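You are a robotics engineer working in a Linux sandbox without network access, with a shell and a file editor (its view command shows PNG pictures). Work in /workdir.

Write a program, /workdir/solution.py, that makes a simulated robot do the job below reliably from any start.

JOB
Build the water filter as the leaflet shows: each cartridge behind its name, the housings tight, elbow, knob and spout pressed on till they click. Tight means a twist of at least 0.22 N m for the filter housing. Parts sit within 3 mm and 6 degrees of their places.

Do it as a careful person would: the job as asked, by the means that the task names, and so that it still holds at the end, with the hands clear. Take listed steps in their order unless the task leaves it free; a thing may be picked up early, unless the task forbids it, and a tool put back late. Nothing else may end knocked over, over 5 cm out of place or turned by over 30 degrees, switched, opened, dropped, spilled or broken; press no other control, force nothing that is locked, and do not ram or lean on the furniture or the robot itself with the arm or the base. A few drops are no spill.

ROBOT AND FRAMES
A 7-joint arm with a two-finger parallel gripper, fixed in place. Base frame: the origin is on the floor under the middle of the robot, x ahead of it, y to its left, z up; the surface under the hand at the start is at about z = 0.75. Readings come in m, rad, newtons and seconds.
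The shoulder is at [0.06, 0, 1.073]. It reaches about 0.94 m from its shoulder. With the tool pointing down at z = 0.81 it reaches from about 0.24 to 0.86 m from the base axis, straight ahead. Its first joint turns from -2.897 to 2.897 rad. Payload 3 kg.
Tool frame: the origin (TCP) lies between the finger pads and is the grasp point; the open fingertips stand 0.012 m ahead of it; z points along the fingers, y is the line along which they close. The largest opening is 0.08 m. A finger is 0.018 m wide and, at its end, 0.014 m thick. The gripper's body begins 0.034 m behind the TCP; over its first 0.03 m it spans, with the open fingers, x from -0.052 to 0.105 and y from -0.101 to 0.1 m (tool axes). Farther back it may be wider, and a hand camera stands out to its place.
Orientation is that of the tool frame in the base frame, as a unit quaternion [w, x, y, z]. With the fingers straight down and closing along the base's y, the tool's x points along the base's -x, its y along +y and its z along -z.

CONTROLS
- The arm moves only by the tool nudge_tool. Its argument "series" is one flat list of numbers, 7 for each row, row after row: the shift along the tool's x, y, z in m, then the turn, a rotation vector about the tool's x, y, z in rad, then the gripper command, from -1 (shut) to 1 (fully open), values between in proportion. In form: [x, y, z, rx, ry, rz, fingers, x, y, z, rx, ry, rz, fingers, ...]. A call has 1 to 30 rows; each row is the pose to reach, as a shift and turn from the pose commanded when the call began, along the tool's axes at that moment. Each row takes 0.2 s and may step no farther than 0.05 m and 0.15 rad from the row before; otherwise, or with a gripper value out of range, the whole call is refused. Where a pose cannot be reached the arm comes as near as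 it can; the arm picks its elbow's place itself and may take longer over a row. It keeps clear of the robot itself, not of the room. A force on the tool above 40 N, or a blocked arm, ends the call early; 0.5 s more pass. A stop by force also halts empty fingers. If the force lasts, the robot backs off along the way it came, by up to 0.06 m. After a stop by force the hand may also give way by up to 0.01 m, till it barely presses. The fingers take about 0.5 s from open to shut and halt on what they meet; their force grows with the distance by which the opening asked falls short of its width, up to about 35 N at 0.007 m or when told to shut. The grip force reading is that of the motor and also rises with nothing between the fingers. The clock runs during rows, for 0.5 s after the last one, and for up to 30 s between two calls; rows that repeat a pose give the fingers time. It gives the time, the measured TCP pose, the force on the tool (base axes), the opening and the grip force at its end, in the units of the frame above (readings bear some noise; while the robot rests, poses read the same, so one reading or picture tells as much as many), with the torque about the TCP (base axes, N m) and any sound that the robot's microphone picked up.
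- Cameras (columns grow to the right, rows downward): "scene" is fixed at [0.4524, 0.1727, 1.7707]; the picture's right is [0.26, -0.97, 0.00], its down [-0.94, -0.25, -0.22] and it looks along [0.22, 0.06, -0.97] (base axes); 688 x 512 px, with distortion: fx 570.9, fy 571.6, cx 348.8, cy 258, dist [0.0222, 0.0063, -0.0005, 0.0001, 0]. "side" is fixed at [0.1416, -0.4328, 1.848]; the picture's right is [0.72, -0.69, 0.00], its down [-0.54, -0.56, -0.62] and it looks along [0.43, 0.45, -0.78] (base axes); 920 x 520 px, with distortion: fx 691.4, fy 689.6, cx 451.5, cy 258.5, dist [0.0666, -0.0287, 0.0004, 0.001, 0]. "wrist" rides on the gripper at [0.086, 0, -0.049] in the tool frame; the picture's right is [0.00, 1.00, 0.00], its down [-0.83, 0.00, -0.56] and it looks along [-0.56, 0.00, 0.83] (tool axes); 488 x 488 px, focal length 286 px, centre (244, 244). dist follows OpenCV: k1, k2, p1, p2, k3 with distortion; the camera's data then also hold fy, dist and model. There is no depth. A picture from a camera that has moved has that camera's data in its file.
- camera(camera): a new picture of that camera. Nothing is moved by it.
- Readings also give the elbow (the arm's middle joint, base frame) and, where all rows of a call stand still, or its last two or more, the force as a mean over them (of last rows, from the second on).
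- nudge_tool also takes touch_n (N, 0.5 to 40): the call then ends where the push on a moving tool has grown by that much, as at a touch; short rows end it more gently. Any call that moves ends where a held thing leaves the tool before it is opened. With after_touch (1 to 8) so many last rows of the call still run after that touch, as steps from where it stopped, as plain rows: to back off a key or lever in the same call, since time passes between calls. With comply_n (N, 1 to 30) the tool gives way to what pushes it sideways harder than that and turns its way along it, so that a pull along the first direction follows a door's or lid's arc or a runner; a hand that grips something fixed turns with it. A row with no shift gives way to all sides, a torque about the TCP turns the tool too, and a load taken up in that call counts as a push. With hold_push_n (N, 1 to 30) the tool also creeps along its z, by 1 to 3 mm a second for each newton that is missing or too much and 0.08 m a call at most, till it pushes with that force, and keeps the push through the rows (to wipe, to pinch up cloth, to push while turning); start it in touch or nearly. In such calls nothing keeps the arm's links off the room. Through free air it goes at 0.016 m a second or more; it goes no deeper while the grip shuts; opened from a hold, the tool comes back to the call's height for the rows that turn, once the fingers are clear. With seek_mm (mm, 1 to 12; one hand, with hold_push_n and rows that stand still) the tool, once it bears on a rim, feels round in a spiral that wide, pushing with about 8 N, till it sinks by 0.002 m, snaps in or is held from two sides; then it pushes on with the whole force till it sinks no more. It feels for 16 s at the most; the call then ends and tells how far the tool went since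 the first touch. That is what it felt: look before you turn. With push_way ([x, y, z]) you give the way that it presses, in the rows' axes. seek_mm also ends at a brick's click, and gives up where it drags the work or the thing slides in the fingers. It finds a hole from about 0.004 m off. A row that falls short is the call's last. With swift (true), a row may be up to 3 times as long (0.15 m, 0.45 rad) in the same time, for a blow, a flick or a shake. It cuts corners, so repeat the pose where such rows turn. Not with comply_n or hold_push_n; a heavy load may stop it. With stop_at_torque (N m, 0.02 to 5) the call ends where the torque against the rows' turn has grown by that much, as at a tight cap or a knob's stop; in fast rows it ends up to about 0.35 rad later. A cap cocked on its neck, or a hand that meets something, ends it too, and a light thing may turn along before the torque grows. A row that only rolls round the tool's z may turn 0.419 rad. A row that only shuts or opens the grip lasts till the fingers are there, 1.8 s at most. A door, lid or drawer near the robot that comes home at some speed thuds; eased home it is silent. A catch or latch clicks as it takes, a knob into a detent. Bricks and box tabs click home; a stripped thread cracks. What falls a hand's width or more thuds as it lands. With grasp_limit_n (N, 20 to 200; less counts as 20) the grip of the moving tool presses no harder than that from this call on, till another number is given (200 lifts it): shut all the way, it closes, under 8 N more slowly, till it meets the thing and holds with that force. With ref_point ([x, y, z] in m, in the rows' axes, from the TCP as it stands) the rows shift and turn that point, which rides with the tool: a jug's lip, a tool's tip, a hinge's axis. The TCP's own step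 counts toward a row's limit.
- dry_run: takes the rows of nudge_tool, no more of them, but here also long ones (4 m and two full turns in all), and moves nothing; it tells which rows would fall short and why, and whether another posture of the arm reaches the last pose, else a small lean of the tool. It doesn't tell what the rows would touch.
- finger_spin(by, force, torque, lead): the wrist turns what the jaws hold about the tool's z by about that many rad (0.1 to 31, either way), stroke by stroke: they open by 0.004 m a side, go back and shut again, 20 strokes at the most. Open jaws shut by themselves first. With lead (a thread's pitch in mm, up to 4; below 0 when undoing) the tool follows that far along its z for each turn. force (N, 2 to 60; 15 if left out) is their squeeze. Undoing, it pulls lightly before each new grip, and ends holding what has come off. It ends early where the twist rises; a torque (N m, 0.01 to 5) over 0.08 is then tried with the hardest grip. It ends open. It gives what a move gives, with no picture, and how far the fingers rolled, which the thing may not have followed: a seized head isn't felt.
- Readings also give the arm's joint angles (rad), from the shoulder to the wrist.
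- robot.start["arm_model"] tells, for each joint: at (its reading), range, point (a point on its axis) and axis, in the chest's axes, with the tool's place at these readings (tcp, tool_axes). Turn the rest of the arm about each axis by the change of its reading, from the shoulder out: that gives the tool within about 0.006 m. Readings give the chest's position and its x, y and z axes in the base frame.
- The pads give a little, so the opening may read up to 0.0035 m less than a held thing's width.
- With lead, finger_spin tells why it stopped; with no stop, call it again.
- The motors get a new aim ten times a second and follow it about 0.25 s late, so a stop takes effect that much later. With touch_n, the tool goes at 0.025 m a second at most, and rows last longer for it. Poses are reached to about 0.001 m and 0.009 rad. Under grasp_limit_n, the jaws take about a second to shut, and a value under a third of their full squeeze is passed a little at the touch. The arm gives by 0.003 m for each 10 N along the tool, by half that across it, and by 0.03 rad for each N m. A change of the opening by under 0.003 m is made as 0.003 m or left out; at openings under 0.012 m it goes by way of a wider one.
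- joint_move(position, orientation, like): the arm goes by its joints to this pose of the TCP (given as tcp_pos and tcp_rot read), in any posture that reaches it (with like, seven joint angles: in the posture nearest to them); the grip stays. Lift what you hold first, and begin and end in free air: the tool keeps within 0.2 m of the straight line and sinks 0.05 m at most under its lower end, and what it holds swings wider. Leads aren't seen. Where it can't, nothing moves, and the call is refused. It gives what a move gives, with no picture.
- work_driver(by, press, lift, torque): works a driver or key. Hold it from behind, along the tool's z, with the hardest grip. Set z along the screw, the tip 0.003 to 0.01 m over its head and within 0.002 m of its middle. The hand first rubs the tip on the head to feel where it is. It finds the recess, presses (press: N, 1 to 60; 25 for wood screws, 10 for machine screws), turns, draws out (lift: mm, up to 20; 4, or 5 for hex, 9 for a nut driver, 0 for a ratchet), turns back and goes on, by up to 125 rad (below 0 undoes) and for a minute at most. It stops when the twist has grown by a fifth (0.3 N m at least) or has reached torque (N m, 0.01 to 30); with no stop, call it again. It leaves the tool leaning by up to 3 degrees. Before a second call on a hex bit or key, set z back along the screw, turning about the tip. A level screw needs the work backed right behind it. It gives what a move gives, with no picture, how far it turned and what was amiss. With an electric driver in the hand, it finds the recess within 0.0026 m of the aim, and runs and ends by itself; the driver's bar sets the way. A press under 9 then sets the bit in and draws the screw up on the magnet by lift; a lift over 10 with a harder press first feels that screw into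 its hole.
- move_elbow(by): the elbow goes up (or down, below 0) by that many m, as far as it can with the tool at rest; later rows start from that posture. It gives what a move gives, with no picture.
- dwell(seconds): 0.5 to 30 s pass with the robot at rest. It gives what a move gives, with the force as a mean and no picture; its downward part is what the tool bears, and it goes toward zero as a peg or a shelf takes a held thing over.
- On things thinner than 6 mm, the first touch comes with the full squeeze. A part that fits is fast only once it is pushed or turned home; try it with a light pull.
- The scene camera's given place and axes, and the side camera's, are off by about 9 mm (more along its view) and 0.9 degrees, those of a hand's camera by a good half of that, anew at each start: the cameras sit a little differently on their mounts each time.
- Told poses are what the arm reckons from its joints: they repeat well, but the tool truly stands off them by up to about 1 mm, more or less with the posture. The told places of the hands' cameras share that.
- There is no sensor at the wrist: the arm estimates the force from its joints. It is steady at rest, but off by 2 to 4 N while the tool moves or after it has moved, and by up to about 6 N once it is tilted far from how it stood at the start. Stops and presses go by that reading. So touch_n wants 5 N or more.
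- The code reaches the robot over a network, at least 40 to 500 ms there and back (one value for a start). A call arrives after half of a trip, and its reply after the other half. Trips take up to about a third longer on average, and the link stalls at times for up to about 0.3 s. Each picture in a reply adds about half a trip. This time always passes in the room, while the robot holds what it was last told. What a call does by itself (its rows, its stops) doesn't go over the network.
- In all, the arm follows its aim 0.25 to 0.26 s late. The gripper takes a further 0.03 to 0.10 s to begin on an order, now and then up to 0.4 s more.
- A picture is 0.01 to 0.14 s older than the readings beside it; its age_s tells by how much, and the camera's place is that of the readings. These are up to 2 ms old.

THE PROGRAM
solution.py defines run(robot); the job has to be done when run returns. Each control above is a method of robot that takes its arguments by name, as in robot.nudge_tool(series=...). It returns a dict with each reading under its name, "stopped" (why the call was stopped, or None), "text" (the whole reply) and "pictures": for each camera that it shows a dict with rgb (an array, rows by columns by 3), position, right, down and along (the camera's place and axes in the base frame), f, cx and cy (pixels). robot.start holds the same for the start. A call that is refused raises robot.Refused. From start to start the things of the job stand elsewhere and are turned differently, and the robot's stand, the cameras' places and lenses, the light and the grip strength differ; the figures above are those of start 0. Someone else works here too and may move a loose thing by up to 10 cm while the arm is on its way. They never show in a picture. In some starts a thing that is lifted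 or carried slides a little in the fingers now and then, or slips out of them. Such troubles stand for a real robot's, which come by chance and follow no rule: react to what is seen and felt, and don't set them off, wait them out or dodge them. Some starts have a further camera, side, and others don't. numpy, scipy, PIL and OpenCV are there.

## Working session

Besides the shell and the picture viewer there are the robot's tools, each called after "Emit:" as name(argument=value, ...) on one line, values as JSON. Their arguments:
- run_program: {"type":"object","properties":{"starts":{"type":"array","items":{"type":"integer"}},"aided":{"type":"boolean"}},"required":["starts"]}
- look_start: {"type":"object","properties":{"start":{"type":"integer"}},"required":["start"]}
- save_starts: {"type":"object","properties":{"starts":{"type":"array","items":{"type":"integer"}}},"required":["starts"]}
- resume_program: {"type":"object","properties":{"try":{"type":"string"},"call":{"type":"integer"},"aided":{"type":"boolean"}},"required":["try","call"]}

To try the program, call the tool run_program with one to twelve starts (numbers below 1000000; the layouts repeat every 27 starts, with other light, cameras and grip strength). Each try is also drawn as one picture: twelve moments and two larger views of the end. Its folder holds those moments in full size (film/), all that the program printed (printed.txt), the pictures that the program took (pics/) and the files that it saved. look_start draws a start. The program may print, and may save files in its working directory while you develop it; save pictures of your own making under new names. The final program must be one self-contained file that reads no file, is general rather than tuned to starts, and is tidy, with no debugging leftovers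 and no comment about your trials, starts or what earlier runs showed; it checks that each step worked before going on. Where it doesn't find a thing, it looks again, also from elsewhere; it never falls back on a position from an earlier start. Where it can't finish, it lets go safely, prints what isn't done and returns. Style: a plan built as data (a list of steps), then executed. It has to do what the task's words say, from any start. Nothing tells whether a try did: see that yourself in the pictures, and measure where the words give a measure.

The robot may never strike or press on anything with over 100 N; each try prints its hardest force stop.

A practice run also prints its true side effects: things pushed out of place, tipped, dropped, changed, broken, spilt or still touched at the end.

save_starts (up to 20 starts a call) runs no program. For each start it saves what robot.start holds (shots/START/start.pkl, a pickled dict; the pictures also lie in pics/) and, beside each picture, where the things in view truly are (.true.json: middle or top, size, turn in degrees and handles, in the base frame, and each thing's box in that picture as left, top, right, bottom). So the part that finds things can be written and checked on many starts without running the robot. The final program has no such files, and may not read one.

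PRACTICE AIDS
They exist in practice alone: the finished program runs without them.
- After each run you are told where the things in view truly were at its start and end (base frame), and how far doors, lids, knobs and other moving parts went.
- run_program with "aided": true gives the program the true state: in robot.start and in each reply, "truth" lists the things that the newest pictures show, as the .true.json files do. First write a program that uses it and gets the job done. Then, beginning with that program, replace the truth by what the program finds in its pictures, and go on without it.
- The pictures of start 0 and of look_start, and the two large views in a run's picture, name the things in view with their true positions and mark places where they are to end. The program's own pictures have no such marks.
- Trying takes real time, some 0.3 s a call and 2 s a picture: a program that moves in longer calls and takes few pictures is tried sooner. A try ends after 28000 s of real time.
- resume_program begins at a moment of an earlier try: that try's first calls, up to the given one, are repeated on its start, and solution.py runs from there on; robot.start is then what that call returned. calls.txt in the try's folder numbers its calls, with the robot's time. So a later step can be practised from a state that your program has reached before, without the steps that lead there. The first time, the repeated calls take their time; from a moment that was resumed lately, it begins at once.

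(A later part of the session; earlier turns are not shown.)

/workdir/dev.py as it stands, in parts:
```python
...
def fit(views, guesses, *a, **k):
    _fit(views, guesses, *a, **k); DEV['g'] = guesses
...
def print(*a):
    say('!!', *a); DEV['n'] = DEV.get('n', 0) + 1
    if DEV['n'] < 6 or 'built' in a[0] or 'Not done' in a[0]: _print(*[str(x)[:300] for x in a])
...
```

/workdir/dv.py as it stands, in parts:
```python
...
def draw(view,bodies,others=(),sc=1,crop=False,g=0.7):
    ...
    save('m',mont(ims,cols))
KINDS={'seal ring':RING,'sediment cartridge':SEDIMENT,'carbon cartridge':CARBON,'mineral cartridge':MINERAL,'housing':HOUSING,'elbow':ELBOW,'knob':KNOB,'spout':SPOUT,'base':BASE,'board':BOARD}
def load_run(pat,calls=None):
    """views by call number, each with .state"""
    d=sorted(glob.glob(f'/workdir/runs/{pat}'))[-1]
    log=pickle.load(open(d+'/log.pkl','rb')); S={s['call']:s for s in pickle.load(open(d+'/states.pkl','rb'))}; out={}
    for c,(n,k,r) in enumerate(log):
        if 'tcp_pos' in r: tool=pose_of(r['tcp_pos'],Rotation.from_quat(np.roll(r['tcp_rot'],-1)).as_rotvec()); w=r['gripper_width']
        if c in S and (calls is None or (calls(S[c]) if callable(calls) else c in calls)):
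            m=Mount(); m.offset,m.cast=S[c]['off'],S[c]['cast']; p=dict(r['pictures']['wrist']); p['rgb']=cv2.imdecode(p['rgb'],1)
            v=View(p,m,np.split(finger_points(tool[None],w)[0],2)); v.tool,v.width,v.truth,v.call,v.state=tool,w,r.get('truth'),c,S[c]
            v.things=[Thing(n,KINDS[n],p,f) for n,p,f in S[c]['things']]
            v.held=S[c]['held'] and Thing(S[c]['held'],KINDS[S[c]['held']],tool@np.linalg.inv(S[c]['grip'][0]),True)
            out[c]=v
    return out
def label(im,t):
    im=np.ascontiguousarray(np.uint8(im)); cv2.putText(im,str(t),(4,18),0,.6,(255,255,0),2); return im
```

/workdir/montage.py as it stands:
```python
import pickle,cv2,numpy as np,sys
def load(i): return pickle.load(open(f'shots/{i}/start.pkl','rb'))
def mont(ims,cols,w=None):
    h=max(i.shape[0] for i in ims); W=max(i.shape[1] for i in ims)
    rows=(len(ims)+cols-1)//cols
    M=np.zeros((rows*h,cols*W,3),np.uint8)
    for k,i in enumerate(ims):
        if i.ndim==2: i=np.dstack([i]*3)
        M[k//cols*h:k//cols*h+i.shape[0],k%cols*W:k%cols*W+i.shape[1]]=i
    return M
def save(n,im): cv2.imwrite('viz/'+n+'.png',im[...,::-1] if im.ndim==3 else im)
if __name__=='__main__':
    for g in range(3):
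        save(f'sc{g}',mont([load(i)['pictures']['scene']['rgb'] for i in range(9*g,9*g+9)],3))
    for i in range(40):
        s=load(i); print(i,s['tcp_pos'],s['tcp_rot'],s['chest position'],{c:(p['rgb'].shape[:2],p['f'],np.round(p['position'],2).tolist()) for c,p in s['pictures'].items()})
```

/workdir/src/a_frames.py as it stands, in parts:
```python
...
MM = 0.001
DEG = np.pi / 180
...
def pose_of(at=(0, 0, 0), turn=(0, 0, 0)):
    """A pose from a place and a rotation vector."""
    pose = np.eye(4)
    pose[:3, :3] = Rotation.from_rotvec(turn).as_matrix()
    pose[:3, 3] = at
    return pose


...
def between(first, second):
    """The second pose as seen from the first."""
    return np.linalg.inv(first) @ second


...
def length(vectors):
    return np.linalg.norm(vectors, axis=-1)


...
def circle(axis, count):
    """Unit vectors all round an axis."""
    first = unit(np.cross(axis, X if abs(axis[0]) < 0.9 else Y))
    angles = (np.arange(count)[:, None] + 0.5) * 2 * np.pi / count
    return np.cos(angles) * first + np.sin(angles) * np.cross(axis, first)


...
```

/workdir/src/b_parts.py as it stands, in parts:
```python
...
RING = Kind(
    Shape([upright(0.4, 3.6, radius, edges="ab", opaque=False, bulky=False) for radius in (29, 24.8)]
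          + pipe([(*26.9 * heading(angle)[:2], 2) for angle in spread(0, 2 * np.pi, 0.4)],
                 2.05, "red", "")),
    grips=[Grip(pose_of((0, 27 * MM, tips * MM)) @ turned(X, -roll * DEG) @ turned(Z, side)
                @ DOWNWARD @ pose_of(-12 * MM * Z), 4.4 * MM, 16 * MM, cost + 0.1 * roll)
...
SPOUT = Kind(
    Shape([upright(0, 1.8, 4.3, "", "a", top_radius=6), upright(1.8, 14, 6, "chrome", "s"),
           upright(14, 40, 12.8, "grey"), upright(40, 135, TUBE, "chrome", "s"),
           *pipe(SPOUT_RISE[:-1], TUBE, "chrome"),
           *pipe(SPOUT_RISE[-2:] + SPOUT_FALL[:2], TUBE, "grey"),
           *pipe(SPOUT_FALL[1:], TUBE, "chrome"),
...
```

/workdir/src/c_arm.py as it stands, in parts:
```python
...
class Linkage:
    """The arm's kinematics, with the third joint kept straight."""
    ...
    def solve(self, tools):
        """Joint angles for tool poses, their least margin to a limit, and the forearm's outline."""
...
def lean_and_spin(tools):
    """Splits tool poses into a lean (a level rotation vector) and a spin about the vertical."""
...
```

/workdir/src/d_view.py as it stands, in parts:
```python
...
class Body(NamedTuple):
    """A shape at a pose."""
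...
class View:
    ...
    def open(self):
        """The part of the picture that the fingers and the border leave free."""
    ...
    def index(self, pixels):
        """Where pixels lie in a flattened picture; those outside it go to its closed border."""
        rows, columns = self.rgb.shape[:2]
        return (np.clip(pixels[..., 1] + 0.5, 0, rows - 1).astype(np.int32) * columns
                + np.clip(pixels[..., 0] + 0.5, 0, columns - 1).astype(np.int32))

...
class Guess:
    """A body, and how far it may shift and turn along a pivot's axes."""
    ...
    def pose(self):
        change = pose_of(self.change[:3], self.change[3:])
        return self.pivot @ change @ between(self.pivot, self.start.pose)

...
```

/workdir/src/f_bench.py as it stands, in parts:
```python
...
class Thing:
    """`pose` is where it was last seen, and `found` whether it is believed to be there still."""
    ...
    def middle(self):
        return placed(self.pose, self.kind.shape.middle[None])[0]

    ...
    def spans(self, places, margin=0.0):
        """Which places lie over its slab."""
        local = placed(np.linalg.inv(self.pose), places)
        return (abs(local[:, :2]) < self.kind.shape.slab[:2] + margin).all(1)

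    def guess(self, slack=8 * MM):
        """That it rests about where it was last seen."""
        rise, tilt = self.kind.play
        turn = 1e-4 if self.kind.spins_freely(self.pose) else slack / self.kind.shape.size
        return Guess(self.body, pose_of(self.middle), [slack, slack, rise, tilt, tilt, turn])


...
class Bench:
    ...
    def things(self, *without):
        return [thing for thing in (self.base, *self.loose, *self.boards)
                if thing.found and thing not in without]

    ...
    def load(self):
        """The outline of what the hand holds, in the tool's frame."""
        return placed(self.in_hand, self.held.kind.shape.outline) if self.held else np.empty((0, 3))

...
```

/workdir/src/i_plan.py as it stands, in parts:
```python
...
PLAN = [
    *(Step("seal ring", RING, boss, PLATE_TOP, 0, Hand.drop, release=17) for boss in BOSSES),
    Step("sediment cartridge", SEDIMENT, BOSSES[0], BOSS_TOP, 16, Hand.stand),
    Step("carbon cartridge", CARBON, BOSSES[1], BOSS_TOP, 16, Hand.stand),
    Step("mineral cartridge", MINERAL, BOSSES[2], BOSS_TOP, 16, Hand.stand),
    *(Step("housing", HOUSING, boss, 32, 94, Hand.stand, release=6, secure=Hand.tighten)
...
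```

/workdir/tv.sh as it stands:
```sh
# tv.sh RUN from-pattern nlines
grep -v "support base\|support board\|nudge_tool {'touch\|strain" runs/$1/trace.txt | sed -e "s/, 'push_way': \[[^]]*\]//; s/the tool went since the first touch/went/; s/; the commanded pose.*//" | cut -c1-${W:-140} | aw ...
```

View /workdir/viz/m.png

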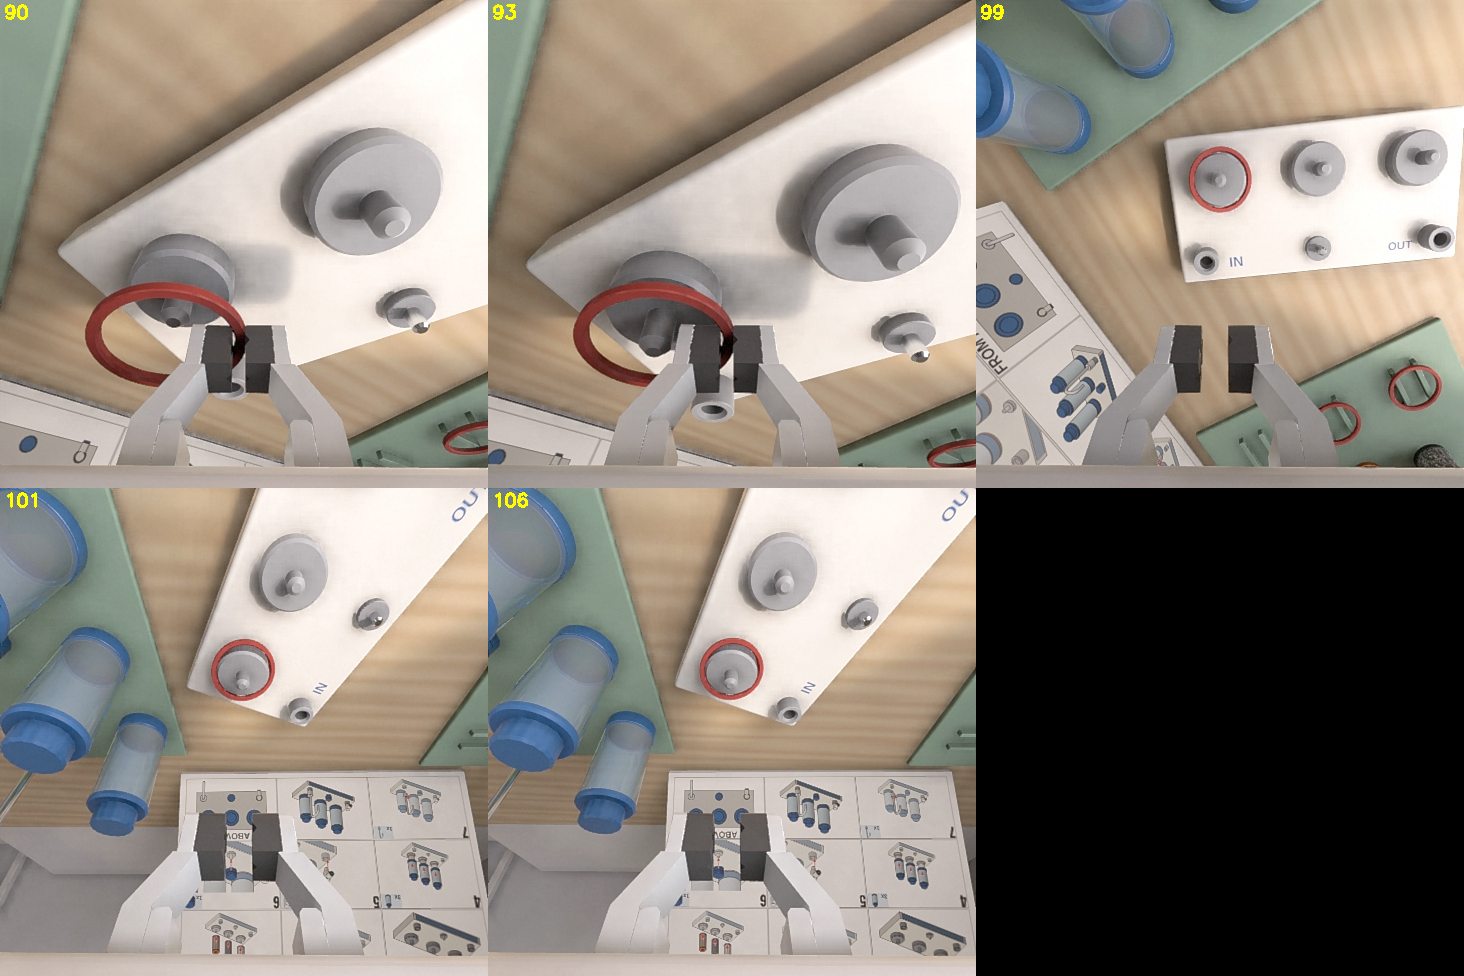

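```bash
cd /workdir; export OMP_NUM_THREADS=1; grep -c "slipped" runs/01[2-7]*/trace.txt | grep -v ":0"; cat > t22.py <<'E'
from dv import *
import re
for d in sorted(glob.glob('runs/017*')):
    if not os.path.exists(d+'/states.pkl'): continue
    calls=[int(l[1:l.index(']')]) for l in open(d+'/trace.txt') if 'inspect seal' in l]
    S=[s['call'] for s in pickle.load(open(d+'/states.pkl','rb'))]
    for c in calls:
        prev=S[S.index(c)-1]; V=load_run(d[5:],[prev,c]); views=list(V.values()); v=views[-1]
        base=v.things[0]; g=base.guess(); fit(views,[g]); base.pose=g.pose
        ring=min([t for t in v.things if t.name=='seal ring'],key=lambda t:abs(t.pose[2,3]-.778)+(1 if not base.spans(t.middle[None])[0] else 0))
        T=min([t for t in v.truth if 'ring' in t['name']],key=lambda t:length(ring.middle-t['centre']))
        seat=min([base.pose@s.seat for s in PLAN[:3]],key=lambda p:length(p[:3,3]-ring.middle))
        out=[]
        for axis in [0*X,*circle(Z,6)]:
            p=seat@pose_of(6.5*MM*Z*length(axis),13*DEG*axis)
            g=Guess(Body(RING.shape,p),p,np.r_[np.array([1.5,1.5,2])*MM,np.array([4,4,.01])*DEG]); fit(views,[g],[base.body],blur=3)
            o=between(seat,g.pose); out.append((g.support,np.degrees(np.arccos(o[2,2])),o[2,3]*1000,np.degrees(np.arctan2(-g.pose[1,2],-g.pose[0,2]))))
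        b=max(out)
        hold=[s for s in S if s<prev][-1]; tool=load_run(d[5:],[hold])[hold].tool
        print(d[9:],c,'true tilt',T.get('tilt'),'flat: sup %.2f tilt %.0f h %.1f'%out[0][:3],'best: sup %.2f tilt %.0f h %.1f high side %.0f'%b,'held side %.0f'%np.degrees(np.arctan2(*(tool-seat)[1::-1,3])))
E
python t22.py
```

```text
runs/015_start1/trace.txt:2
runs/016_start10/trace.txt:1
runs/017_start31/trace.txt:1
start23 81 true tilt 0 flat: sup 0.78 tilt 1 h -1.3 best: sup 0.79 tilt 2 h -0.6 high side 110 held side -82
start23 112 true tilt 0 flat: sup 0.82 tilt 0 h -0.8 best: sup 0.82 tilt 0 h -0.8 high side -40 held side 98
start23 142 true tilt 0 flat: sup 0.82 tilt 2 h -1.0 best: sup 0.82 tilt 2 h -1.0 high side -54 held side -97
start27 84 true tilt 16 flat: sup 0.73 tilt 2 h 1.6 best: sup 0.86 tilt 16 h 7.2 high side -100 held side 56
start27 115 true tilt 0 flat: sup 0.91 tilt 1 h -0.1 best: sup 0.91 tilt 1 h -0.1 high side -96 held side -50
start27 144 true tilt 0 flat: sup 0.90 tilt 2 h -0.7 best: sup 0.90 tilt 2 h -0.7 high side 127 held side 72
start30 101 true tilt 15 flat: sup 0.74 tilt 5 h 2.7 best: sup 0.82 tilt 14 h 6.7 high side -39 held side 127
start30 106 true tilt 15 flat: sup 0.76 tilt 5 h 2.6 best: sup 0.79 tilt 14 h 6.9 high side -42 held side -180
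start30 112 true tilt 15 flat: sup 0.76 tilt 6 h 2.7 best: sup 0.79 tilt 14 h 6.9 high side -43 held side 180
start30 116 true tilt 15 flat: sup 0.76 tilt 5 h 2.8 best: sup 0.79 tilt 14 h 6.9 high side -43 held side 180
start30 122 true tilt 15 flat: sup 0.77 tilt 6 h 2.6 best: sup 0.79 tilt 14 h 6.9 high side -44 held side -180
start31 79 true tilt 0 flat: sup 0.86 tilt 4 h -1.4 best: sup 0.86 tilt 4 h -1.4 high side -77 held side -89
start31 108 true tilt 14 flat: sup 0.73 tilt 0 h 1.8 best: sup 0.80 tilt 14 h 6.3 high side -49 held side 165
start31 137 true tilt 14 flat: sup 0.73 tilt 5 h 2.3 best: sup 0.82 tilt 15 h 6.9 high side -48 held side -165
start32 82 true tilt 13 flat: sup 0.77 tilt 4 h 2.4 best: sup 0.79 tilt 13 h 5.9 high side -174 held side 34
start32 87 true tilt 13 flat: sup 0.78 tilt 4 h 2.0 best: sup 0.82 tilt 13 h 5.6 high side -172 held side -29
start32 93 true tilt 13 flat: sup 0.79 tilt 4 h 2.4 best: sup 0.82 tilt 13 h 5.9 high side -171 held side -30
start32 97 true tilt 13 flat: sup 0.79 tilt 4 h 2.5 best: sup 0.83 tilt 13 h 5.8 high side -170 held side -29
start32 103 true tilt 13 flat: sup 0.80 tilt 4 h 2.2 best: sup 0.83 tilt 13 h 5.6 high side -174 held side -29
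start32 129 true tilt 14 flat: sup 0.76 tilt 3 h 1.9 best: sup 0.84 tilt 15 h 7.4 high side 43 held side -147
start32 134 true tilt 14 flat: sup 0.76 tilt 2 h 2.1 best: sup 0.85 tilt 16 h 7.3 high side 43 held side -30
start32 140 true tilt 14 flat: sup 0.78 tilt 1 h 1.8 best: sup 0.87 tilt 15 h 7.2 high side 44 held side -29
start32 169 true tilt 16 flat: sup 0.75 tilt 2 h 2.2 best: sup 0.87 tilt 17 h 7.8 high side 17 held side -163
start32 174 true tilt 16 flat: sup 0.78 tilt 4 h 2.5 best: sup 0.87 tilt 17 h 7.8 high side 19 held side -61
start32 180 true tilt 16 flat: sup 0.76 tilt 4 h 2.6 best: sup 0.87 tilt 17 h 7.9 high side 20 held side -61
start34 104 true tilt 0 flat: sup 0.77 tilt 2 h -0.9 best: sup 0.77 tilt 2 h -0.9 high side -168 held side 7
start34 132 true tilt 0 flat: sup 0.80 tilt 4 h -2.2 best: sup 0.80 tilt 4 h -2.2 high side -123 held side 126
start34 159 true tilt 0 flat: sup 0.80 tilt 2 h -1.3 best: sup 0.80 tilt 4 h -0.8 high side 92 held side -99
start36 83 true tilt 12 flat: sup 0.73 tilt 5 h 0.8 best: sup 0.82 tilt 13 h 5.9 high side 133 held side -104
start36 111 true tilt 0 flat: sup 0.91 tilt 1 h -0.8 best: sup 0.91 tilt 1 h -0.8 high side -75 held side 74
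start36 141 true tilt 12 flat: sup 0.74 tilt 2 h 1.0 best: sup 0.83 tilt 13 h 5.9 high side -157 held side 42
start37 81 true tilt 0 flat: sup 0.73 tilt 3 h -1.1 best: sup 0.73 tilt 3 h -1.1 high side 95 held side 26
start37 109 true tilt 0 flat: sup 0.76 tilt 4 h -1.8 best: sup 0.76 tilt 4 h -1.8 high side 155 held side 86
start37 136 true tilt 0 flat: sup 0.76 tilt 4 h -2.6 best: sup 0.76 tilt 4 h -2.6 high side 140 held side 55
```

```bash
cd /workdir; export OMP_NUM_THREADS=1; W=170 sh tv.sh 017_start37 "STEP spout" 50; echo; W=170 sh tv.sh 017_start23 "STEP spout" 50
```

```text
[463] STEP spout t=1410 cpu 154 rss 428
[469]   stayed spout True 0.48 err[1.2, 0.1, -1.1] z0.756 t5 y-91.0
[469]   grasp spout w10 lean 4.1
[473]   support spout 0.56 err[1.2, 0.1, -1.1] z0.756 t5 y-91.0
[477]   grasped w=9.4 bias [1.7, 4.7, -1.0] [1.8, -0.6, -0.5] 0.65
[479]   hold sup 0.58 err[0.6, -0.1, -1.6] z0.781 t5 y-91.0
[479]   bring to base lean 0.1
[483]   hold [-0.0, 0.1, -0.8] [-0.3, -1.7, 0.5] sup 0.24 err[0.2, -1.9, -1.1] z0.818 t1 y175.0
[485]   hold [0.0, 0.3, -0.3] [0.9, -1.8, 0.2] sup 0.44 err[-0.9, -3.5, -2.0] z0.8 t1 y175.0
[489]   feel left 15.8
[490]     nudge_tool {'hold_push_n': 16, 'seek_mm': 3.0} z=0.9346 F [0.6, 0.7, 7.7] w 0.0094 went: [-0.0001, -0.0031, -0.0012]
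[490]   pushed (16, 0.003) [0.1, -3.2, -1.3] F [0.6 0.7 7.7] t=1489
[490] !! spout: it did not find its way in
[492]   hold sup 0.15 err[3.3, -4.4, -3.9] z0.814 t4 y-178.0
[492]   bring to base lean 3.7
[494]   hold sup 0.15 err[2.8, -4.5, -4.0] z0.817 t4 y-178.0
[497]   hold sup 0.17 err[2.7, -5.3, -4.2] z0.801 t3 y-179.0
[501]   feel left 14.6
[502]     nudge_tool {'hold_push_n': 16, 'seek_mm': 3.0} z=0.9336 F [-1.7, 0.4, 9.0] w 0.0094 went: [0.0004, -0.0023, -0.0011]
[502]   pushed (16, 0.003) [0.5, -2.0, -1.2] F [-1.7  0.4  9. ] t=1523
[503]   pushed (16, 0) [0.3, -0.3, 0.0] F [-2.3 -0.6 15.6] t=1526
[504]   pushed (24, 0) [0.7, -0.4, -0.1] F [-3.1 -1.  23.8] t=1529
[505]     nudge_tool {'hold_push_n': 30, 'seek_mm': 3.0} z=0.9326 F [-1.6, 0.3, 7.4] w 0.0095 went: [-0.0002, -0.0025, -0.0009]
[505]   pushed (30, 0.003) [-0.3, -2.3, -0.9] F [-1.6  0.3  7.4] t=1546
[509]   pushed (30, 0) [0.3, -0.8, -0.1] F [-3.  -0.1 14.6] t=1554
[517] !! spout: it is not to be seen in its place
[518]   FIND spout
[524]   spot spout True 2 err[0.9, -1.3, -0.5] z0.742 t94 y-28.0
[530]   stayed spout True 0.62 err[1.2, -1.4, -0.5] z0.742 t94 y-28.0
[530]   grasp spout w10 lean 28.4
[535]   support spout 0.65 err[1.3, -0.9, -1.3] z0.742 t94 y-28.0
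[541]   grasped w=8.8 bias [-0.1, -0.7, -0.9] [-0.3, -0.5, 0.5] 0.54
[543]   hold sup 0.38 err[2.4, -0.0, -1.0] z0.766 t94 y-18.0
[543]   bring to board lean 64.7
[545]     nudge_tool {} z=1.0089 F [-1.3, 2.6, -0.7] w 0.0088 out of reach, approached as far as the arm can: row 19 (row 19: joint 5, 7 at its end (1 is at the shoulder)
[546]     nudge_tool {} z=0.9919 F [-1.3, 1.2, -0.5] w 0.0088 out of reach, approached as far as the arm can: row 2 (row 2: joint 5, 7 at its end (1 is at the shoulder); 
[547]     nudge_tool {} z=0.9917 F [-1.3, 1.3, -0.2] w 0.0088 out of reach, approached as far as the arm can: row 1 (row 1: joint 5, 7 at its end (1 is at the shoulder); 
[548]   hold [-0.2, 0.8, 0.4] [2.1, -1.4, -0.1] sup 0.33 err[1.1, 0.8, -2.0] z0.868 t27 y-20.0
[549]     nudge_tool {} z=0.9905 F [-1.1, 1.7, 0.1] w 0.0088 out of reach, approached as far as the arm can: row 1 (row 1: joint 5, 7 at its end (1 is at the shoulder); s
[550]     nudge_tool {} z=0.9893 F [-1.1, 1.9, 0.0] w 0.0088 out of reach, approached as far as the arm can: row 1 (row 1: joint 5, 7 at its end (1 is at the shoulder); s
[551]   hold sup 0.56 err[1.5, 1.0, -2.2] z0.866 t27 y-20.0
[552]     nudge_tool {} z=0.9883 F [-1.3, 2.1, -0.1] w 0.0088 out of reach, approached as far as the arm can: row 1 (row 1: joint 5, 7 at its end (1 is at the shoulder); 
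[553]     nudge_tool {} z=0.9878 F [-0.8, 1.9, 0.7] w 0.0088 out of reach, approached as far as the arm can: row 1 (row 1: joint 5, 7 at its end (1 is at the shoulder); s
[555]   feel left 151.6
[556]     nudge_tool {'hold_push_n': 8, 'seek_mm': 5.0} z=0.9767 F [-1.0, 2.1, 1.0] w 0.0088 out of reach, approached as far as the arm can: row 5, 6, 7, 8, 9, 10 (row 5:
[556]   pushed (8, 0.005) [0.9, 1.3, -8.1] F [-1.   2.1  1. ] t=1676
[556] !! spout: it came to rest too high
[558]   hold sup 0.67 err[1.0, 0.8, -1.2] z0.878 t25 y-20.0
[558]   bring to board lean 63.1
[559]     nudge_tool {} z=1.0018 F [-1.7, 3.8, -0.1] w 0.0088 out of reach, approached as far as the arm can: row 3 (row 3: joint 5, 7 at its end (1 is at the shoulder); 

[424] STEP spout t=1182 cpu 132 rss 443
[430]   stayed spout True 0.39 err[0.5, -0.2, -0.2] z0.756 t4 y-90.0
[430]   grasp spout w10 lean 3.6
[434]   support spout 0.60 err[0.6, -0.0, -0.3] z0.756 t4 y-90.0
[439]   grasped w=9.3 bias [1.3, 0.1, -1.6] [0.1, -0.5, -0.1] 0.55
[441]   hold [0.0, -0.0, 0.4] [-0.4, 0.2, 0.5] sup 0.40 err[0.2, -0.1, 0.6] z0.781 t4 y-91.0
[441]   bring to base lean 0.3
[444]   hold [0.0, -0.4, 1.1] [0.2, 0.2, -0.1] sup 0.38 err[1.0, -0.9, -1.4] z0.817 t0 y8.0
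[447]   hold [-0.0, -0.0, 0.5] [0.4, -3.3, 0.3] sup 0.44 err[0.3, 3.3, -3.1] z0.802 t0 y8.0
[447] !! spout: it has slid in the fingers
[449]   hold sup 0.43 err[0.5, 3.1, -3.0] z0.826 t0 y8.0
[449]   bring to base lean 3.2
[452]   hold sup 0.43 err[0.3, 2.7, -3.1] z0.818 t3 y8.0
[454]   hold sup 0.42 err[0.3, 2.7, -4.0] z0.801 t3 y8.0
[458]   feel left 13.8
[459]     nudge_tool {'hold_push_n': 16, 'seek_mm': 3.0} z=0.9376 F [0.3, 1.0, 8.1] w 0.0093 went: [-0.0002, -0.003, -0.0006]
[459]   pushed (16, 0.003) [0.0, -2.7, -0.5] F [0.3 1.  8.1] t=1257
[460]   pushed (16, 0) [0.8, 0.0, 0.0] F [-1.5  0.9 15.5] t=1260
[462]   pushed (24, 0) [1.1, 0.0, 0.0] F [-1.9  0.9 23.4] t=1264
[463]     nudge_tool {'hold_push_n': 30, 'seek_mm': 3.0} z=0.9366 F [-0.6, 0.2, 8.6] w 0.0093 went: [0.0003, -0.0024, -0.0007]
[463]   pushed (30, 0.003) [0.2, -2.2, -1.0] F [-0.6  0.2  8.6] t=1281
[467]   pushed (30, 0) [0.6, -0.9, -0.3] F [-1.6  0.4 16.4] t=1289
[475] !! spout: it is not to be seen in its place
[476]   FIND spout
[482]   spot spout True 2 err[-1.6, 1.3, -4.2] z0.749 t98 y-113.0
[488]   stayed spout True 0.58 err[0.4, 1.0, 0.7] z0.749 t98 y-113.0
[488]   grasp spout w10 lean 32.4
[493]   support spout 0.52 err[-0.0, 1.2, 0.8] z0.749 t98 y-113.0
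[497]   grasped w=8.7 bias [2.9, -0.3, 1.4] [0.7, -0.6, -3.2] 0.53
[499]   hold sup 0.40 err[0.1, -0.5, -0.1] z0.773 t98 y-132.0
[499]   bring to board lean 65.1
[503]   hold [0.2, 0.7, 0.5] [-1.5, 1.7, -0.6] sup 0.29 err[0.1, 1.2, 0.2] z0.794 t1 y-177.0
[506]   hold sup 0.47 err[0.0, 0.9, 0.2] z0.777 t1 y-178.0
[510]   feel left 20.1
[511]     nudge_tool {'hold_push_n': 8, 'seek_mm': 5.0} z=0.8653 F [-4.1, 0.3, -0.2] w 0.0087 went: [-0.0012, 0.0002, -0.0125] | stopped in row 10: it sank and bears agai
[511]   pushed (8, 0.005) [-1.8, 0.3, -13.5] F [-4.1  0.3 -0.2] t=1394
[518]   stayed spout True 0.51 err[-0.3, -0.7, -0.2] z0.757 t3 y-179.0
[518]   grasp spout w10 lean 2.8
[523]   support spout 0.77 err[-0.1, -0.8, 0.1] z0.757 t3 y-179.0
[528]   grasped w=9.3 bias [1.4, -0.9, -0.5] [-0.1, -0.3, -0.7] 0.74
[530]   hold sup 0.70 err[-0.2, -0.6, 0.1] z0.782 t3 y-179.0
[530]   bring to base lean 0.2
[534]   hold sup 0.59 err[1.1, -0.2, 0.6] z0.816 t1 y7.0
[537]   hold sup 0.55 err[0.8, 0.0, 0.7] z0.799 t1 y8.0
[540]   feel left 3.3
[541]   pushed (16, 0) [0.4, -0.2, -0.2] F [-0.1 -1.6 15.2] t=1459
[542]     nudge_tool {'hold_push_n': 24} z=0.9243 F [-3.5, -1.8, 24.5] w 0.0093 heard: snap
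[543]   pushed (24, 0) [0.4, -0.3, -0.9] F [-2.8 -1.9 23.1] t=1463
[551]   inspect spout [1.2, -1.6] 0.7 sup [0.71, 0.52] err[0.7, 0.9, -0.5] z0.78 t0 y8.0
[552] !! The water filter is built.
```

```bash
cd /workdir; export OMP_NUM_THREADS=1; cat > t23.py <<'E'
from dv import *
ims=[]
for run,calls in (('017_start37',[477,479,483,485]),('017_start23',[439,441,444,447])):
    V=load_run(run,calls)
    for c,v in V.items():
        held=v.held or Thing('spout',SPOUT,[t for t in v.things if t.name=='spout'][0].pose,True)
        for B in ([],[held.body]):
            im=draw(v,B,sc=2.2)[330:760,370:720]; ims.append(label(im,c))
save('m',mont(ims,4))
E
python t23.py
```

```text
(no output)
```

View /workdir/viz/m.png

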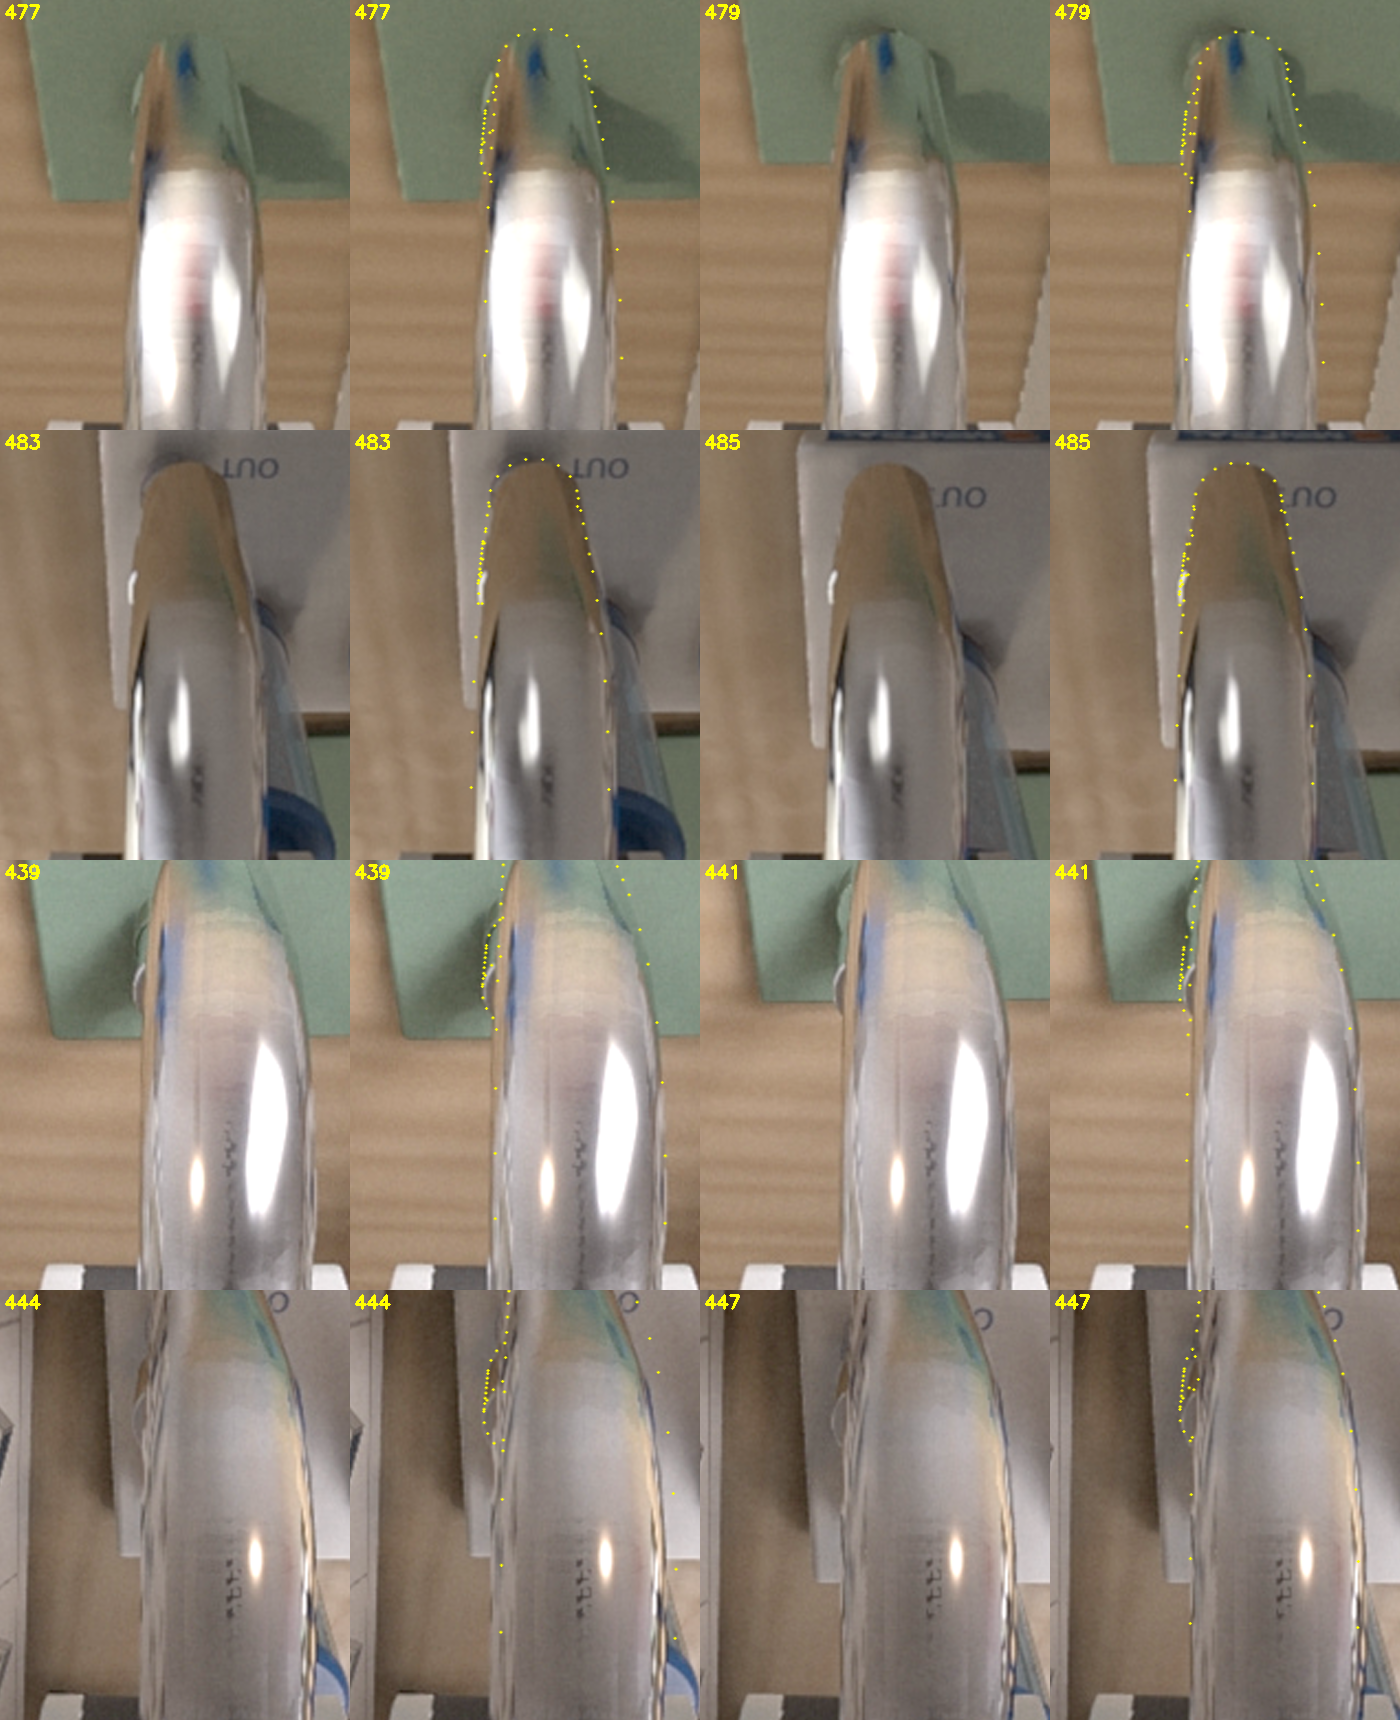

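```bash
cd /workdir; export OMP_NUM_THREADS=1; cat > t24.py <<'E'
from dv import *
log=pickle.load(open('runs/017_start37/log.pkl','rb')); L=Linkage(log[0][2]); print(L.limits.T)
def P(r): return pose_of(r['tcp_pos'],Rotation.from_quat(np.roll(r['tcp_rot'],-1)).as_rotvec())
for c in (542,544,545,546):
    n,k,r=log[c]; p=P(r); l,s=lean_and_spin(p); print(c,r['tcp_pos'],'lean',np.degrees(l).round(),'spin %.0f'%np.degrees(s),r['joint angles'],L.solve(p[None])[0][0])
for c in (544,545):
    o=P(log[c-1][2] if 'tcp_pos' in log[c-1][2] else log[c-2][2]); rows=np.reshape(log[c][1]['series'],(-1,7)); T=np.array([o@pose_of(r[:3],r[3:6]) for r in rows])
    J,m,_=L.solve(T)
    for t,j,mm in list(zip(T,J,m))[::2]: l,s=lean_and_spin(t); print(t[:3,3],np.degrees(l[:2]).round(),'%.0f'%np.degrees(s),j.round(2),'%.2f'%mm)
print(log[545][2]['text'][:900])
E
python t24.py; grep -l "out of reach" runs/01[2-7]*/trace.txt
```

```text
[[-2.862 -1.728 -2.862  0.105 -2.862 -0.576 -3.648]
 [ 2.862  1.728  2.862  3.037  2.862  3.124  2.077]]
542 [0.4132, 0.1221, 0.7922] lean [-16. -24.   0.] spin 153 [-0.101, 0.236, 0.422, 2.691, -1.778, 0.489, -0.648] [ 0.333  0.216  0.     2.685 -1.763  0.402 -0.616]
544 [0.5202, -0.0153, 1.0074] lean [ -9. -41.  -0.] spin 242 [-0.061, -0.246, -0.155, 2.653, -1.731, 0.037, -2.728] [-0.222 -0.242  0.     2.648 -1.731  0.002 -2.711]
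545 [0.5653, -0.1982, 1.0089] lean [ -4. -58.   0.] spin -35 [1.162, -0.62, -1.648, 2.278, -2.875, 0.065, -3.606] [-0.347 -0.053  0.     2.416  2.278  0.316 -1.916]
546 [0.5651, -0.1876, 0.9919] lean [ -4. -57.   0.] spin -34 [1.19, -0.635, -1.672, 2.313, -2.873, 0.119, -3.627] [-0.334 -0.026  0.     2.422  2.38   0.324 -2.02 ]
[0.413 0.122 0.816] [-16. -24.] 153 [ 0.33  0.12  0.    2.73 -1.65  0.39 -0.74] 0.31
[0.413 0.122 0.864] [-16. -24.] 153 [ 0.33 -0.07  0.    2.81 -1.39  0.4  -1.02] 0.23
[0.413 0.122 0.912] [-16. -24.] 153 [ 0.36 -0.25  0.    2.87 -1.1   0.45 -1.31] 0.17
[0.413 0.122 0.96 ] [-16. -24.] 153 [ 0.4  -0.42  0.    2.89 -0.87  0.56 -1.54] 0.15
[0.413 0.122 1.008] [-16. -24.] 153 [ 0.44 -0.56  0.    2.86 -0.71  0.69 -1.7 ] 0.18
[0.413 0.122 1.008] [-16. -24.] 153 [ 0.44 -0.56  0.    2.86 -0.71  0.69 -1.7 ] 0.18
[0.426 0.111 1.008] [-15. -26.] 162 [ 0.38 -0.54  0.    2.86 -0.75  0.62 -1.86] 0.17
[0.439 0.099 1.008] [-15. -28.] 171 [ 0.32 -0.52  0.    2.86 -0.8   0.55 -2.03] 0.17
[0.452 0.087 1.008] [-14. -30.] 181 [ 0.25 -0.5   0.    2.86 -0.86  0.47 -2.19] 0.18
[0.464 0.073 1.008] [-13. -31.] 190 [ 0.18 -0.47  0.    2.85 -0.92  0.39 -2.34] 0.18
[0.475 0.059 1.008] [-13. -33.] 200 [ 0.1  -0.44  0.    2.84 -1.    0.31 -2.48] 0.19
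[0.486 0.044 1.008] [-12. -35.] 209 [ 0.03 -0.41  0.    2.82 -1.1   0.23 -2.6 ] 0.21
[0.497 0.028 1.008] [-11. -37.] 218 [-0.05 -0.37  0.    2.79 -1.23  0.16 -2.69] 0.24
[0.506 0.012 1.008] [-10. -39.] 228 [-0.13 -0.32  0.    2.75 -1.39  0.09 -2.74] 0.29
[ 0.516 -0.005  1.008] [-10. -41.] 237 [-0.19 -0.27  0.    2.68 -1.63  0.03 -2.72] 0.35
[ 0.524 -0.024  1.007] [ -9. -42.] 246 [-0.24 -0.21  0.    2.6  -1.9  -0.02 -2.63] 0.44
[ 0.532 -0.043  1.007] [ -8. -44.] 256 [ 0.11 -0.17  0.    2.82  0.68 -0.34  1.2 ] 0.22
[ 0.539 -0.062  1.007] [ -8. -46.] 265 [-0.06 -0.15  0.    2.85  0.22 -0.37  1.36] 0.19
[ 0.546 -0.082  1.007] [ -7. -48.] -85 [-0.2  -0.11  0.    2.83 -0.1  -0.42  1.4 ] 0.16
[ 0.551 -0.102  1.007] [ -6. -49.] -76 [-0.31 -0.06  0.    2.8  -0.31 -0.47  1.36] 0.10
[ 0.556 -0.123  1.007] [ -6. -51.] -67 [-0.4  -0.01  0.    2.76 -0.47 -0.53  1.28] 0.05
[ 0.559 -0.145  1.007] [ -5. -53.] -57 [-0.48  0.04  0.    2.71 -0.59 -0.58  1.17] -0.01
[ 0.562 -0.166  1.007] [ -4. -55.] -48 [-0.27 -0.07  0.    2.42  2.37  0.23 -1.74] 0.49
[ 0.564 -0.189  1.007] [ -4. -57.] -38 [-0.33 -0.06  0.    2.42  2.3   0.3  -1.86] 0.56
[ 0.565 -0.211  1.007] [ -3. -59.] -29 [-0.39 -0.04  0.    2.42  2.24  0.37 -2.  ] 0.62
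[ 0.564 -0.234  1.007] [ -2. -61.] -20 [-0.45 -0.02  0.    2.41  2.19  0.44 -2.14] 0.63
[ 0.563 -0.258  1.007] [ -2. -62.] -10 [-0.51  0.    0.    2.4   2.14  0.51 -2.29] 0.64
[ 0.561 -0.281  1.007] [ -1. -64.] -1 [-0.57  0.03  0.    2.38  2.09  0.58 -2.44] 0.66
[ 0.561 -0.281  1.007] [ -1. -64.] -1 [-0.57  0.03  0.    2.38  2.09  0.58 -2.44] 0.66
[ 0.561 -0.281  0.985] [ -1. -64.] -1 [-0.58  0.07  0.    2.38  2.14  0.61 -2.5 ] 0.66
time: 1651.7
tcp_pos: [0.5653, -0.1982, 1.0089]
tcp_rot: [0.468, 0.261, 0.836, 0.114]
wrist_force: [-1.3, 2.6, -0.7]
torque: [0.14, -0.29, -0.53]
gripper_width: 0.0088
finger_force: 36.6
joint angles: [1.162, -0.62, -1.648, 2.278, -2.875, 0.065, -3.606]
elbow: [0.061, -0.2062, 1.3271]
out of reach, approached as far as the arm can: row 19 (row 19: joint 5, 7 at its end (1 is at the shoulder); short by 0.013 m and 0.087 rad)
joints allow a turn about the tool's z of: [6.283, 0.0]
chest position: [0.0001, 0.0001, 1.0731]
chest axes: [[1.0, 0.0, 0.0], [0.0, 1.0, 0.0], [0.0, 0.0, 1.0]]
runs/017_start37/trace.txt
```

```bash
cd /workdir; for r in runs/01[567]*; do awk -v r=${r#runs/} '/STEP/{s=$3} /bring to/{b=$4} /feel left/{f=$4} /pushed|snap/{ if(s!="seal"){ if($0~/snap/) o=o" CLICK"; if($2=="pushed"){ gsub(/[(),]/,""); o=o" "$3"/"$4"="$7 } } } /inspect|stayed/{ if(o!=""){print r,s,b,"left",f,o}; o=""; f="" }' $r/trace.txt; done | sed 's/_start/ /; s/\]//g' | sort -k3,4 | cut -c1-150
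```

```text
015 1 elbow base left 11.6  CLICK CLICK
015 6 elbow base left 11.1  CLICK CLICK
016 0 elbow base left 16.6  CLICK 16/0.003=-13.4
016 10 elbow base left 2.8  CLICK 16/0.003=0.0 CLICK 23/0.003=-1.9
016 13 elbow base left 10.8  CLICK 16/0.003=-10.5
016 14 elbow base left 3.6  CLICK 16/0.003=-1.2
016 16 elbow base left 3.4  CLICK
016 20 elbow base left 13.6  16/0.003=-7.8 CLICK 23/0.003=-2.7
016 8 elbow base left 13.2  CLICK 16/0.003=-10.2
017 23 elbow base left 7.3  CLICK 16/0.003=-3.9
017 27 elbow base left 3.6  16/0=-0.3 CLICK 24/0=-1.3
017 32 elbow base left 12.9  CLICK 16/0.003=-10.6
017 34 elbow base left 14.1  CLICK 16/0.003=-11.8
017 36 elbow base left 13.2  CLICK 16/0.003=-10.0
017 37 elbow base left 13.5  CLICK 16/0.003=-10.6
016 13 elbow board left 19.2  8/0.005=-13.5
015 1 knob base left 12.0  CLICK
016 0 knob base left 12.2  16/0.003=-9.1 23/0.003=-0.3 CLICK 30/0.003=-2.7
016 10 knob base left 4.4  16/0.003=1.5 CLICK 23/0.003=-3.0
016 13 knob base left 8.8  16/0.003=-5.4 23/0.003=0.1 CLICK 30/0.003=-2.8
016 14 knob base left 10.2  16/0.003=-6.0 23/0.003=-0.4 30/0.003=-0.1
016 14 knob base left 4.1  16/0.003=1.2 CLICK 23/0.003=-2.1
016 16 knob base left 5.3  16/0.003=0.9 23/0.003=1.1 CLICK 30/0.003=-3.4
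016 2 knob base left 3.9  16/0.003=2.2 23/0.003=-0.2 CLICK 30/0.003=-3.3
016 20 knob base left 2.8  16/0.003=2.1 23/0.003=0.1 CLICK 30/0.003=-3.3
016 7 knob base left 11.5  CLICK 16/0.003=-8.4
016 8 knob base left 4.5  16/0.003=1.7 CLICK 23/0.003=-3.0
017 23 knob base left 10.5  CLICK 16/0.003=-8.0
017 27 knob base left 3.6  16/0=-0.2 CLICK 24/0=-1.2
017 32 knob base left 3.4  16/0=-0.2 CLICK 24/0=-1.3
017 34 knob base left 3.6  16/0=-0.2 CLICK 24/0=-1.8
017 36 knob base left 10.2  16/0.003=-6.3 16/0=-0.3 24/0=-0.2 CLICK 30/0.003=-1.1
017 37 knob base left 4.0  16/0=-0.4 CLICK 24/0=-1.1
015 1 spout base left 8.4  CLICK
015 6 spout base left 7.9  CLICK
016 14 spout base left   16/0.003=-1.4 23/0.003=-1.2 30/0.003=-1.1
016 14 spout base left 3.9  16/0.003=-1.6 23/0.003=-1.8 30/0.003=-1.3
016 14 spout base left 4.1  16/0.003=-1.0 CLICK 23/0.003=-2.2
016 14 spout base left 4.1  16/0.003=-1.5 23/0.003=-0.9 30/0.003=-1.2
016 14 spout base left 4.2  16/0.003=-1.5 23/0.003=-1.4 30/0.003=-1.0
016 14 spout base left 4.3  16/0.003=-1.5 23/0.003=-1.3 30/0.003=-0.8
016 14 spout base left 4.4  16/0.003=-1.3 23/0.003=-1.3 30/0.003=-1.1
016 16 spout base left 2.2  16/0.003=-0.8 23/0.003=-0.6 30/0.003=-0.8
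016 16 spout base left 2.6  16/0.003=-0.8 23/0.003=-0.8 30/0.003=-0.9
016 16 spout base left 2.9  16/0.003=-0.9 23/0.003=-0.8 CLICK 30/0.003=-1.6
016 2 spout base left 2.1  16/0.003=-0.8 23/0.003=-1.1 30/0.003=-0.7
016 2 spout base left 4.1  16/0.003=-1.1 CLICK 23/0.003=-1.4
016 20 spout base left 1.9  16/0.003=-1.3 23/0.003=-1.2 30/0.003=-0.7
016 20 spout base left 2.6  16/0.003=-1.7 23/0.003=-1.1 30/0.003=-1.1
016 20 spout base left 2.7  16/0.003=-1.2 23/0.003=-1.2 30/0.003=-1.0
016 20 spout base left 3.0  16/0.003=-1.2 23/0.003=-1.5 30/0.003=-1.1
016 20 spout base left 3.2  16/0.003=-1.3 23/0.003=-1.1 30/0.003=-1.1
016 20 spout base left 3.3  16/0.003=-1.2 23/0.003=-1.1 30/0.003=-1.2
016 20 spout base left 3.7  16/0.003=-1.6 23/0.003=-1.3 30/0.003=-1.4
016 20 spout base left 3.8  16/0.003=-1.3 23/0.003=-1.2 30/0.003=-1.0
016 20 spout base left 3.8  16/0.003=-1.5 23/0.003=-2.1 30/0.003=-0.8
016 20 spout base left 3.9  16/0.003=-1.3 23/0.003=-1.3 30/0.003=-0.9
016 20 spout base left 4.1  16/0.003=-1.2 23/0.003=-1.3 30/0.003=-1.2
016 20 spout base left 4.6  16/0.003=-1.0 23/0.003=-1.5 30/0.003=-1.0
016 8 spout base left 2.4  16/0.003=-1.0 23/0.003=-1.3 30/0.003=-0.5
016 8 spout base left 2.7  16/0.003=-0.9 23/0.003=-1.0 CLICK 30/0.003=-1.5
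017 23 spout base left 13.8  16/0.003=-0.5 16/0=0.0 24/0=0.0 30/0.003=-1.0 30/0=-0.3
017 23 spout base left 3.3  16/0=-0.2 CLICK 24/0=-0.9
017 27 spout base left   16/0=-0.3 CLICK 24/0=-1.4
017 36 spout base left 1.6  CLICK 16/0=-1.3
017 37 spout base left 14.6  16/0.003=-1.3 16/0.003=-1.2 16/0=0.0 24/0=-0.1 30/0.003=-0.9 30/0=-0.1
017 23 spout board left 20.1  8/0.005=-13.5awk: fatal: cannot open file `runs/016_start23/trace.txt' for reading: No such file or directory
```

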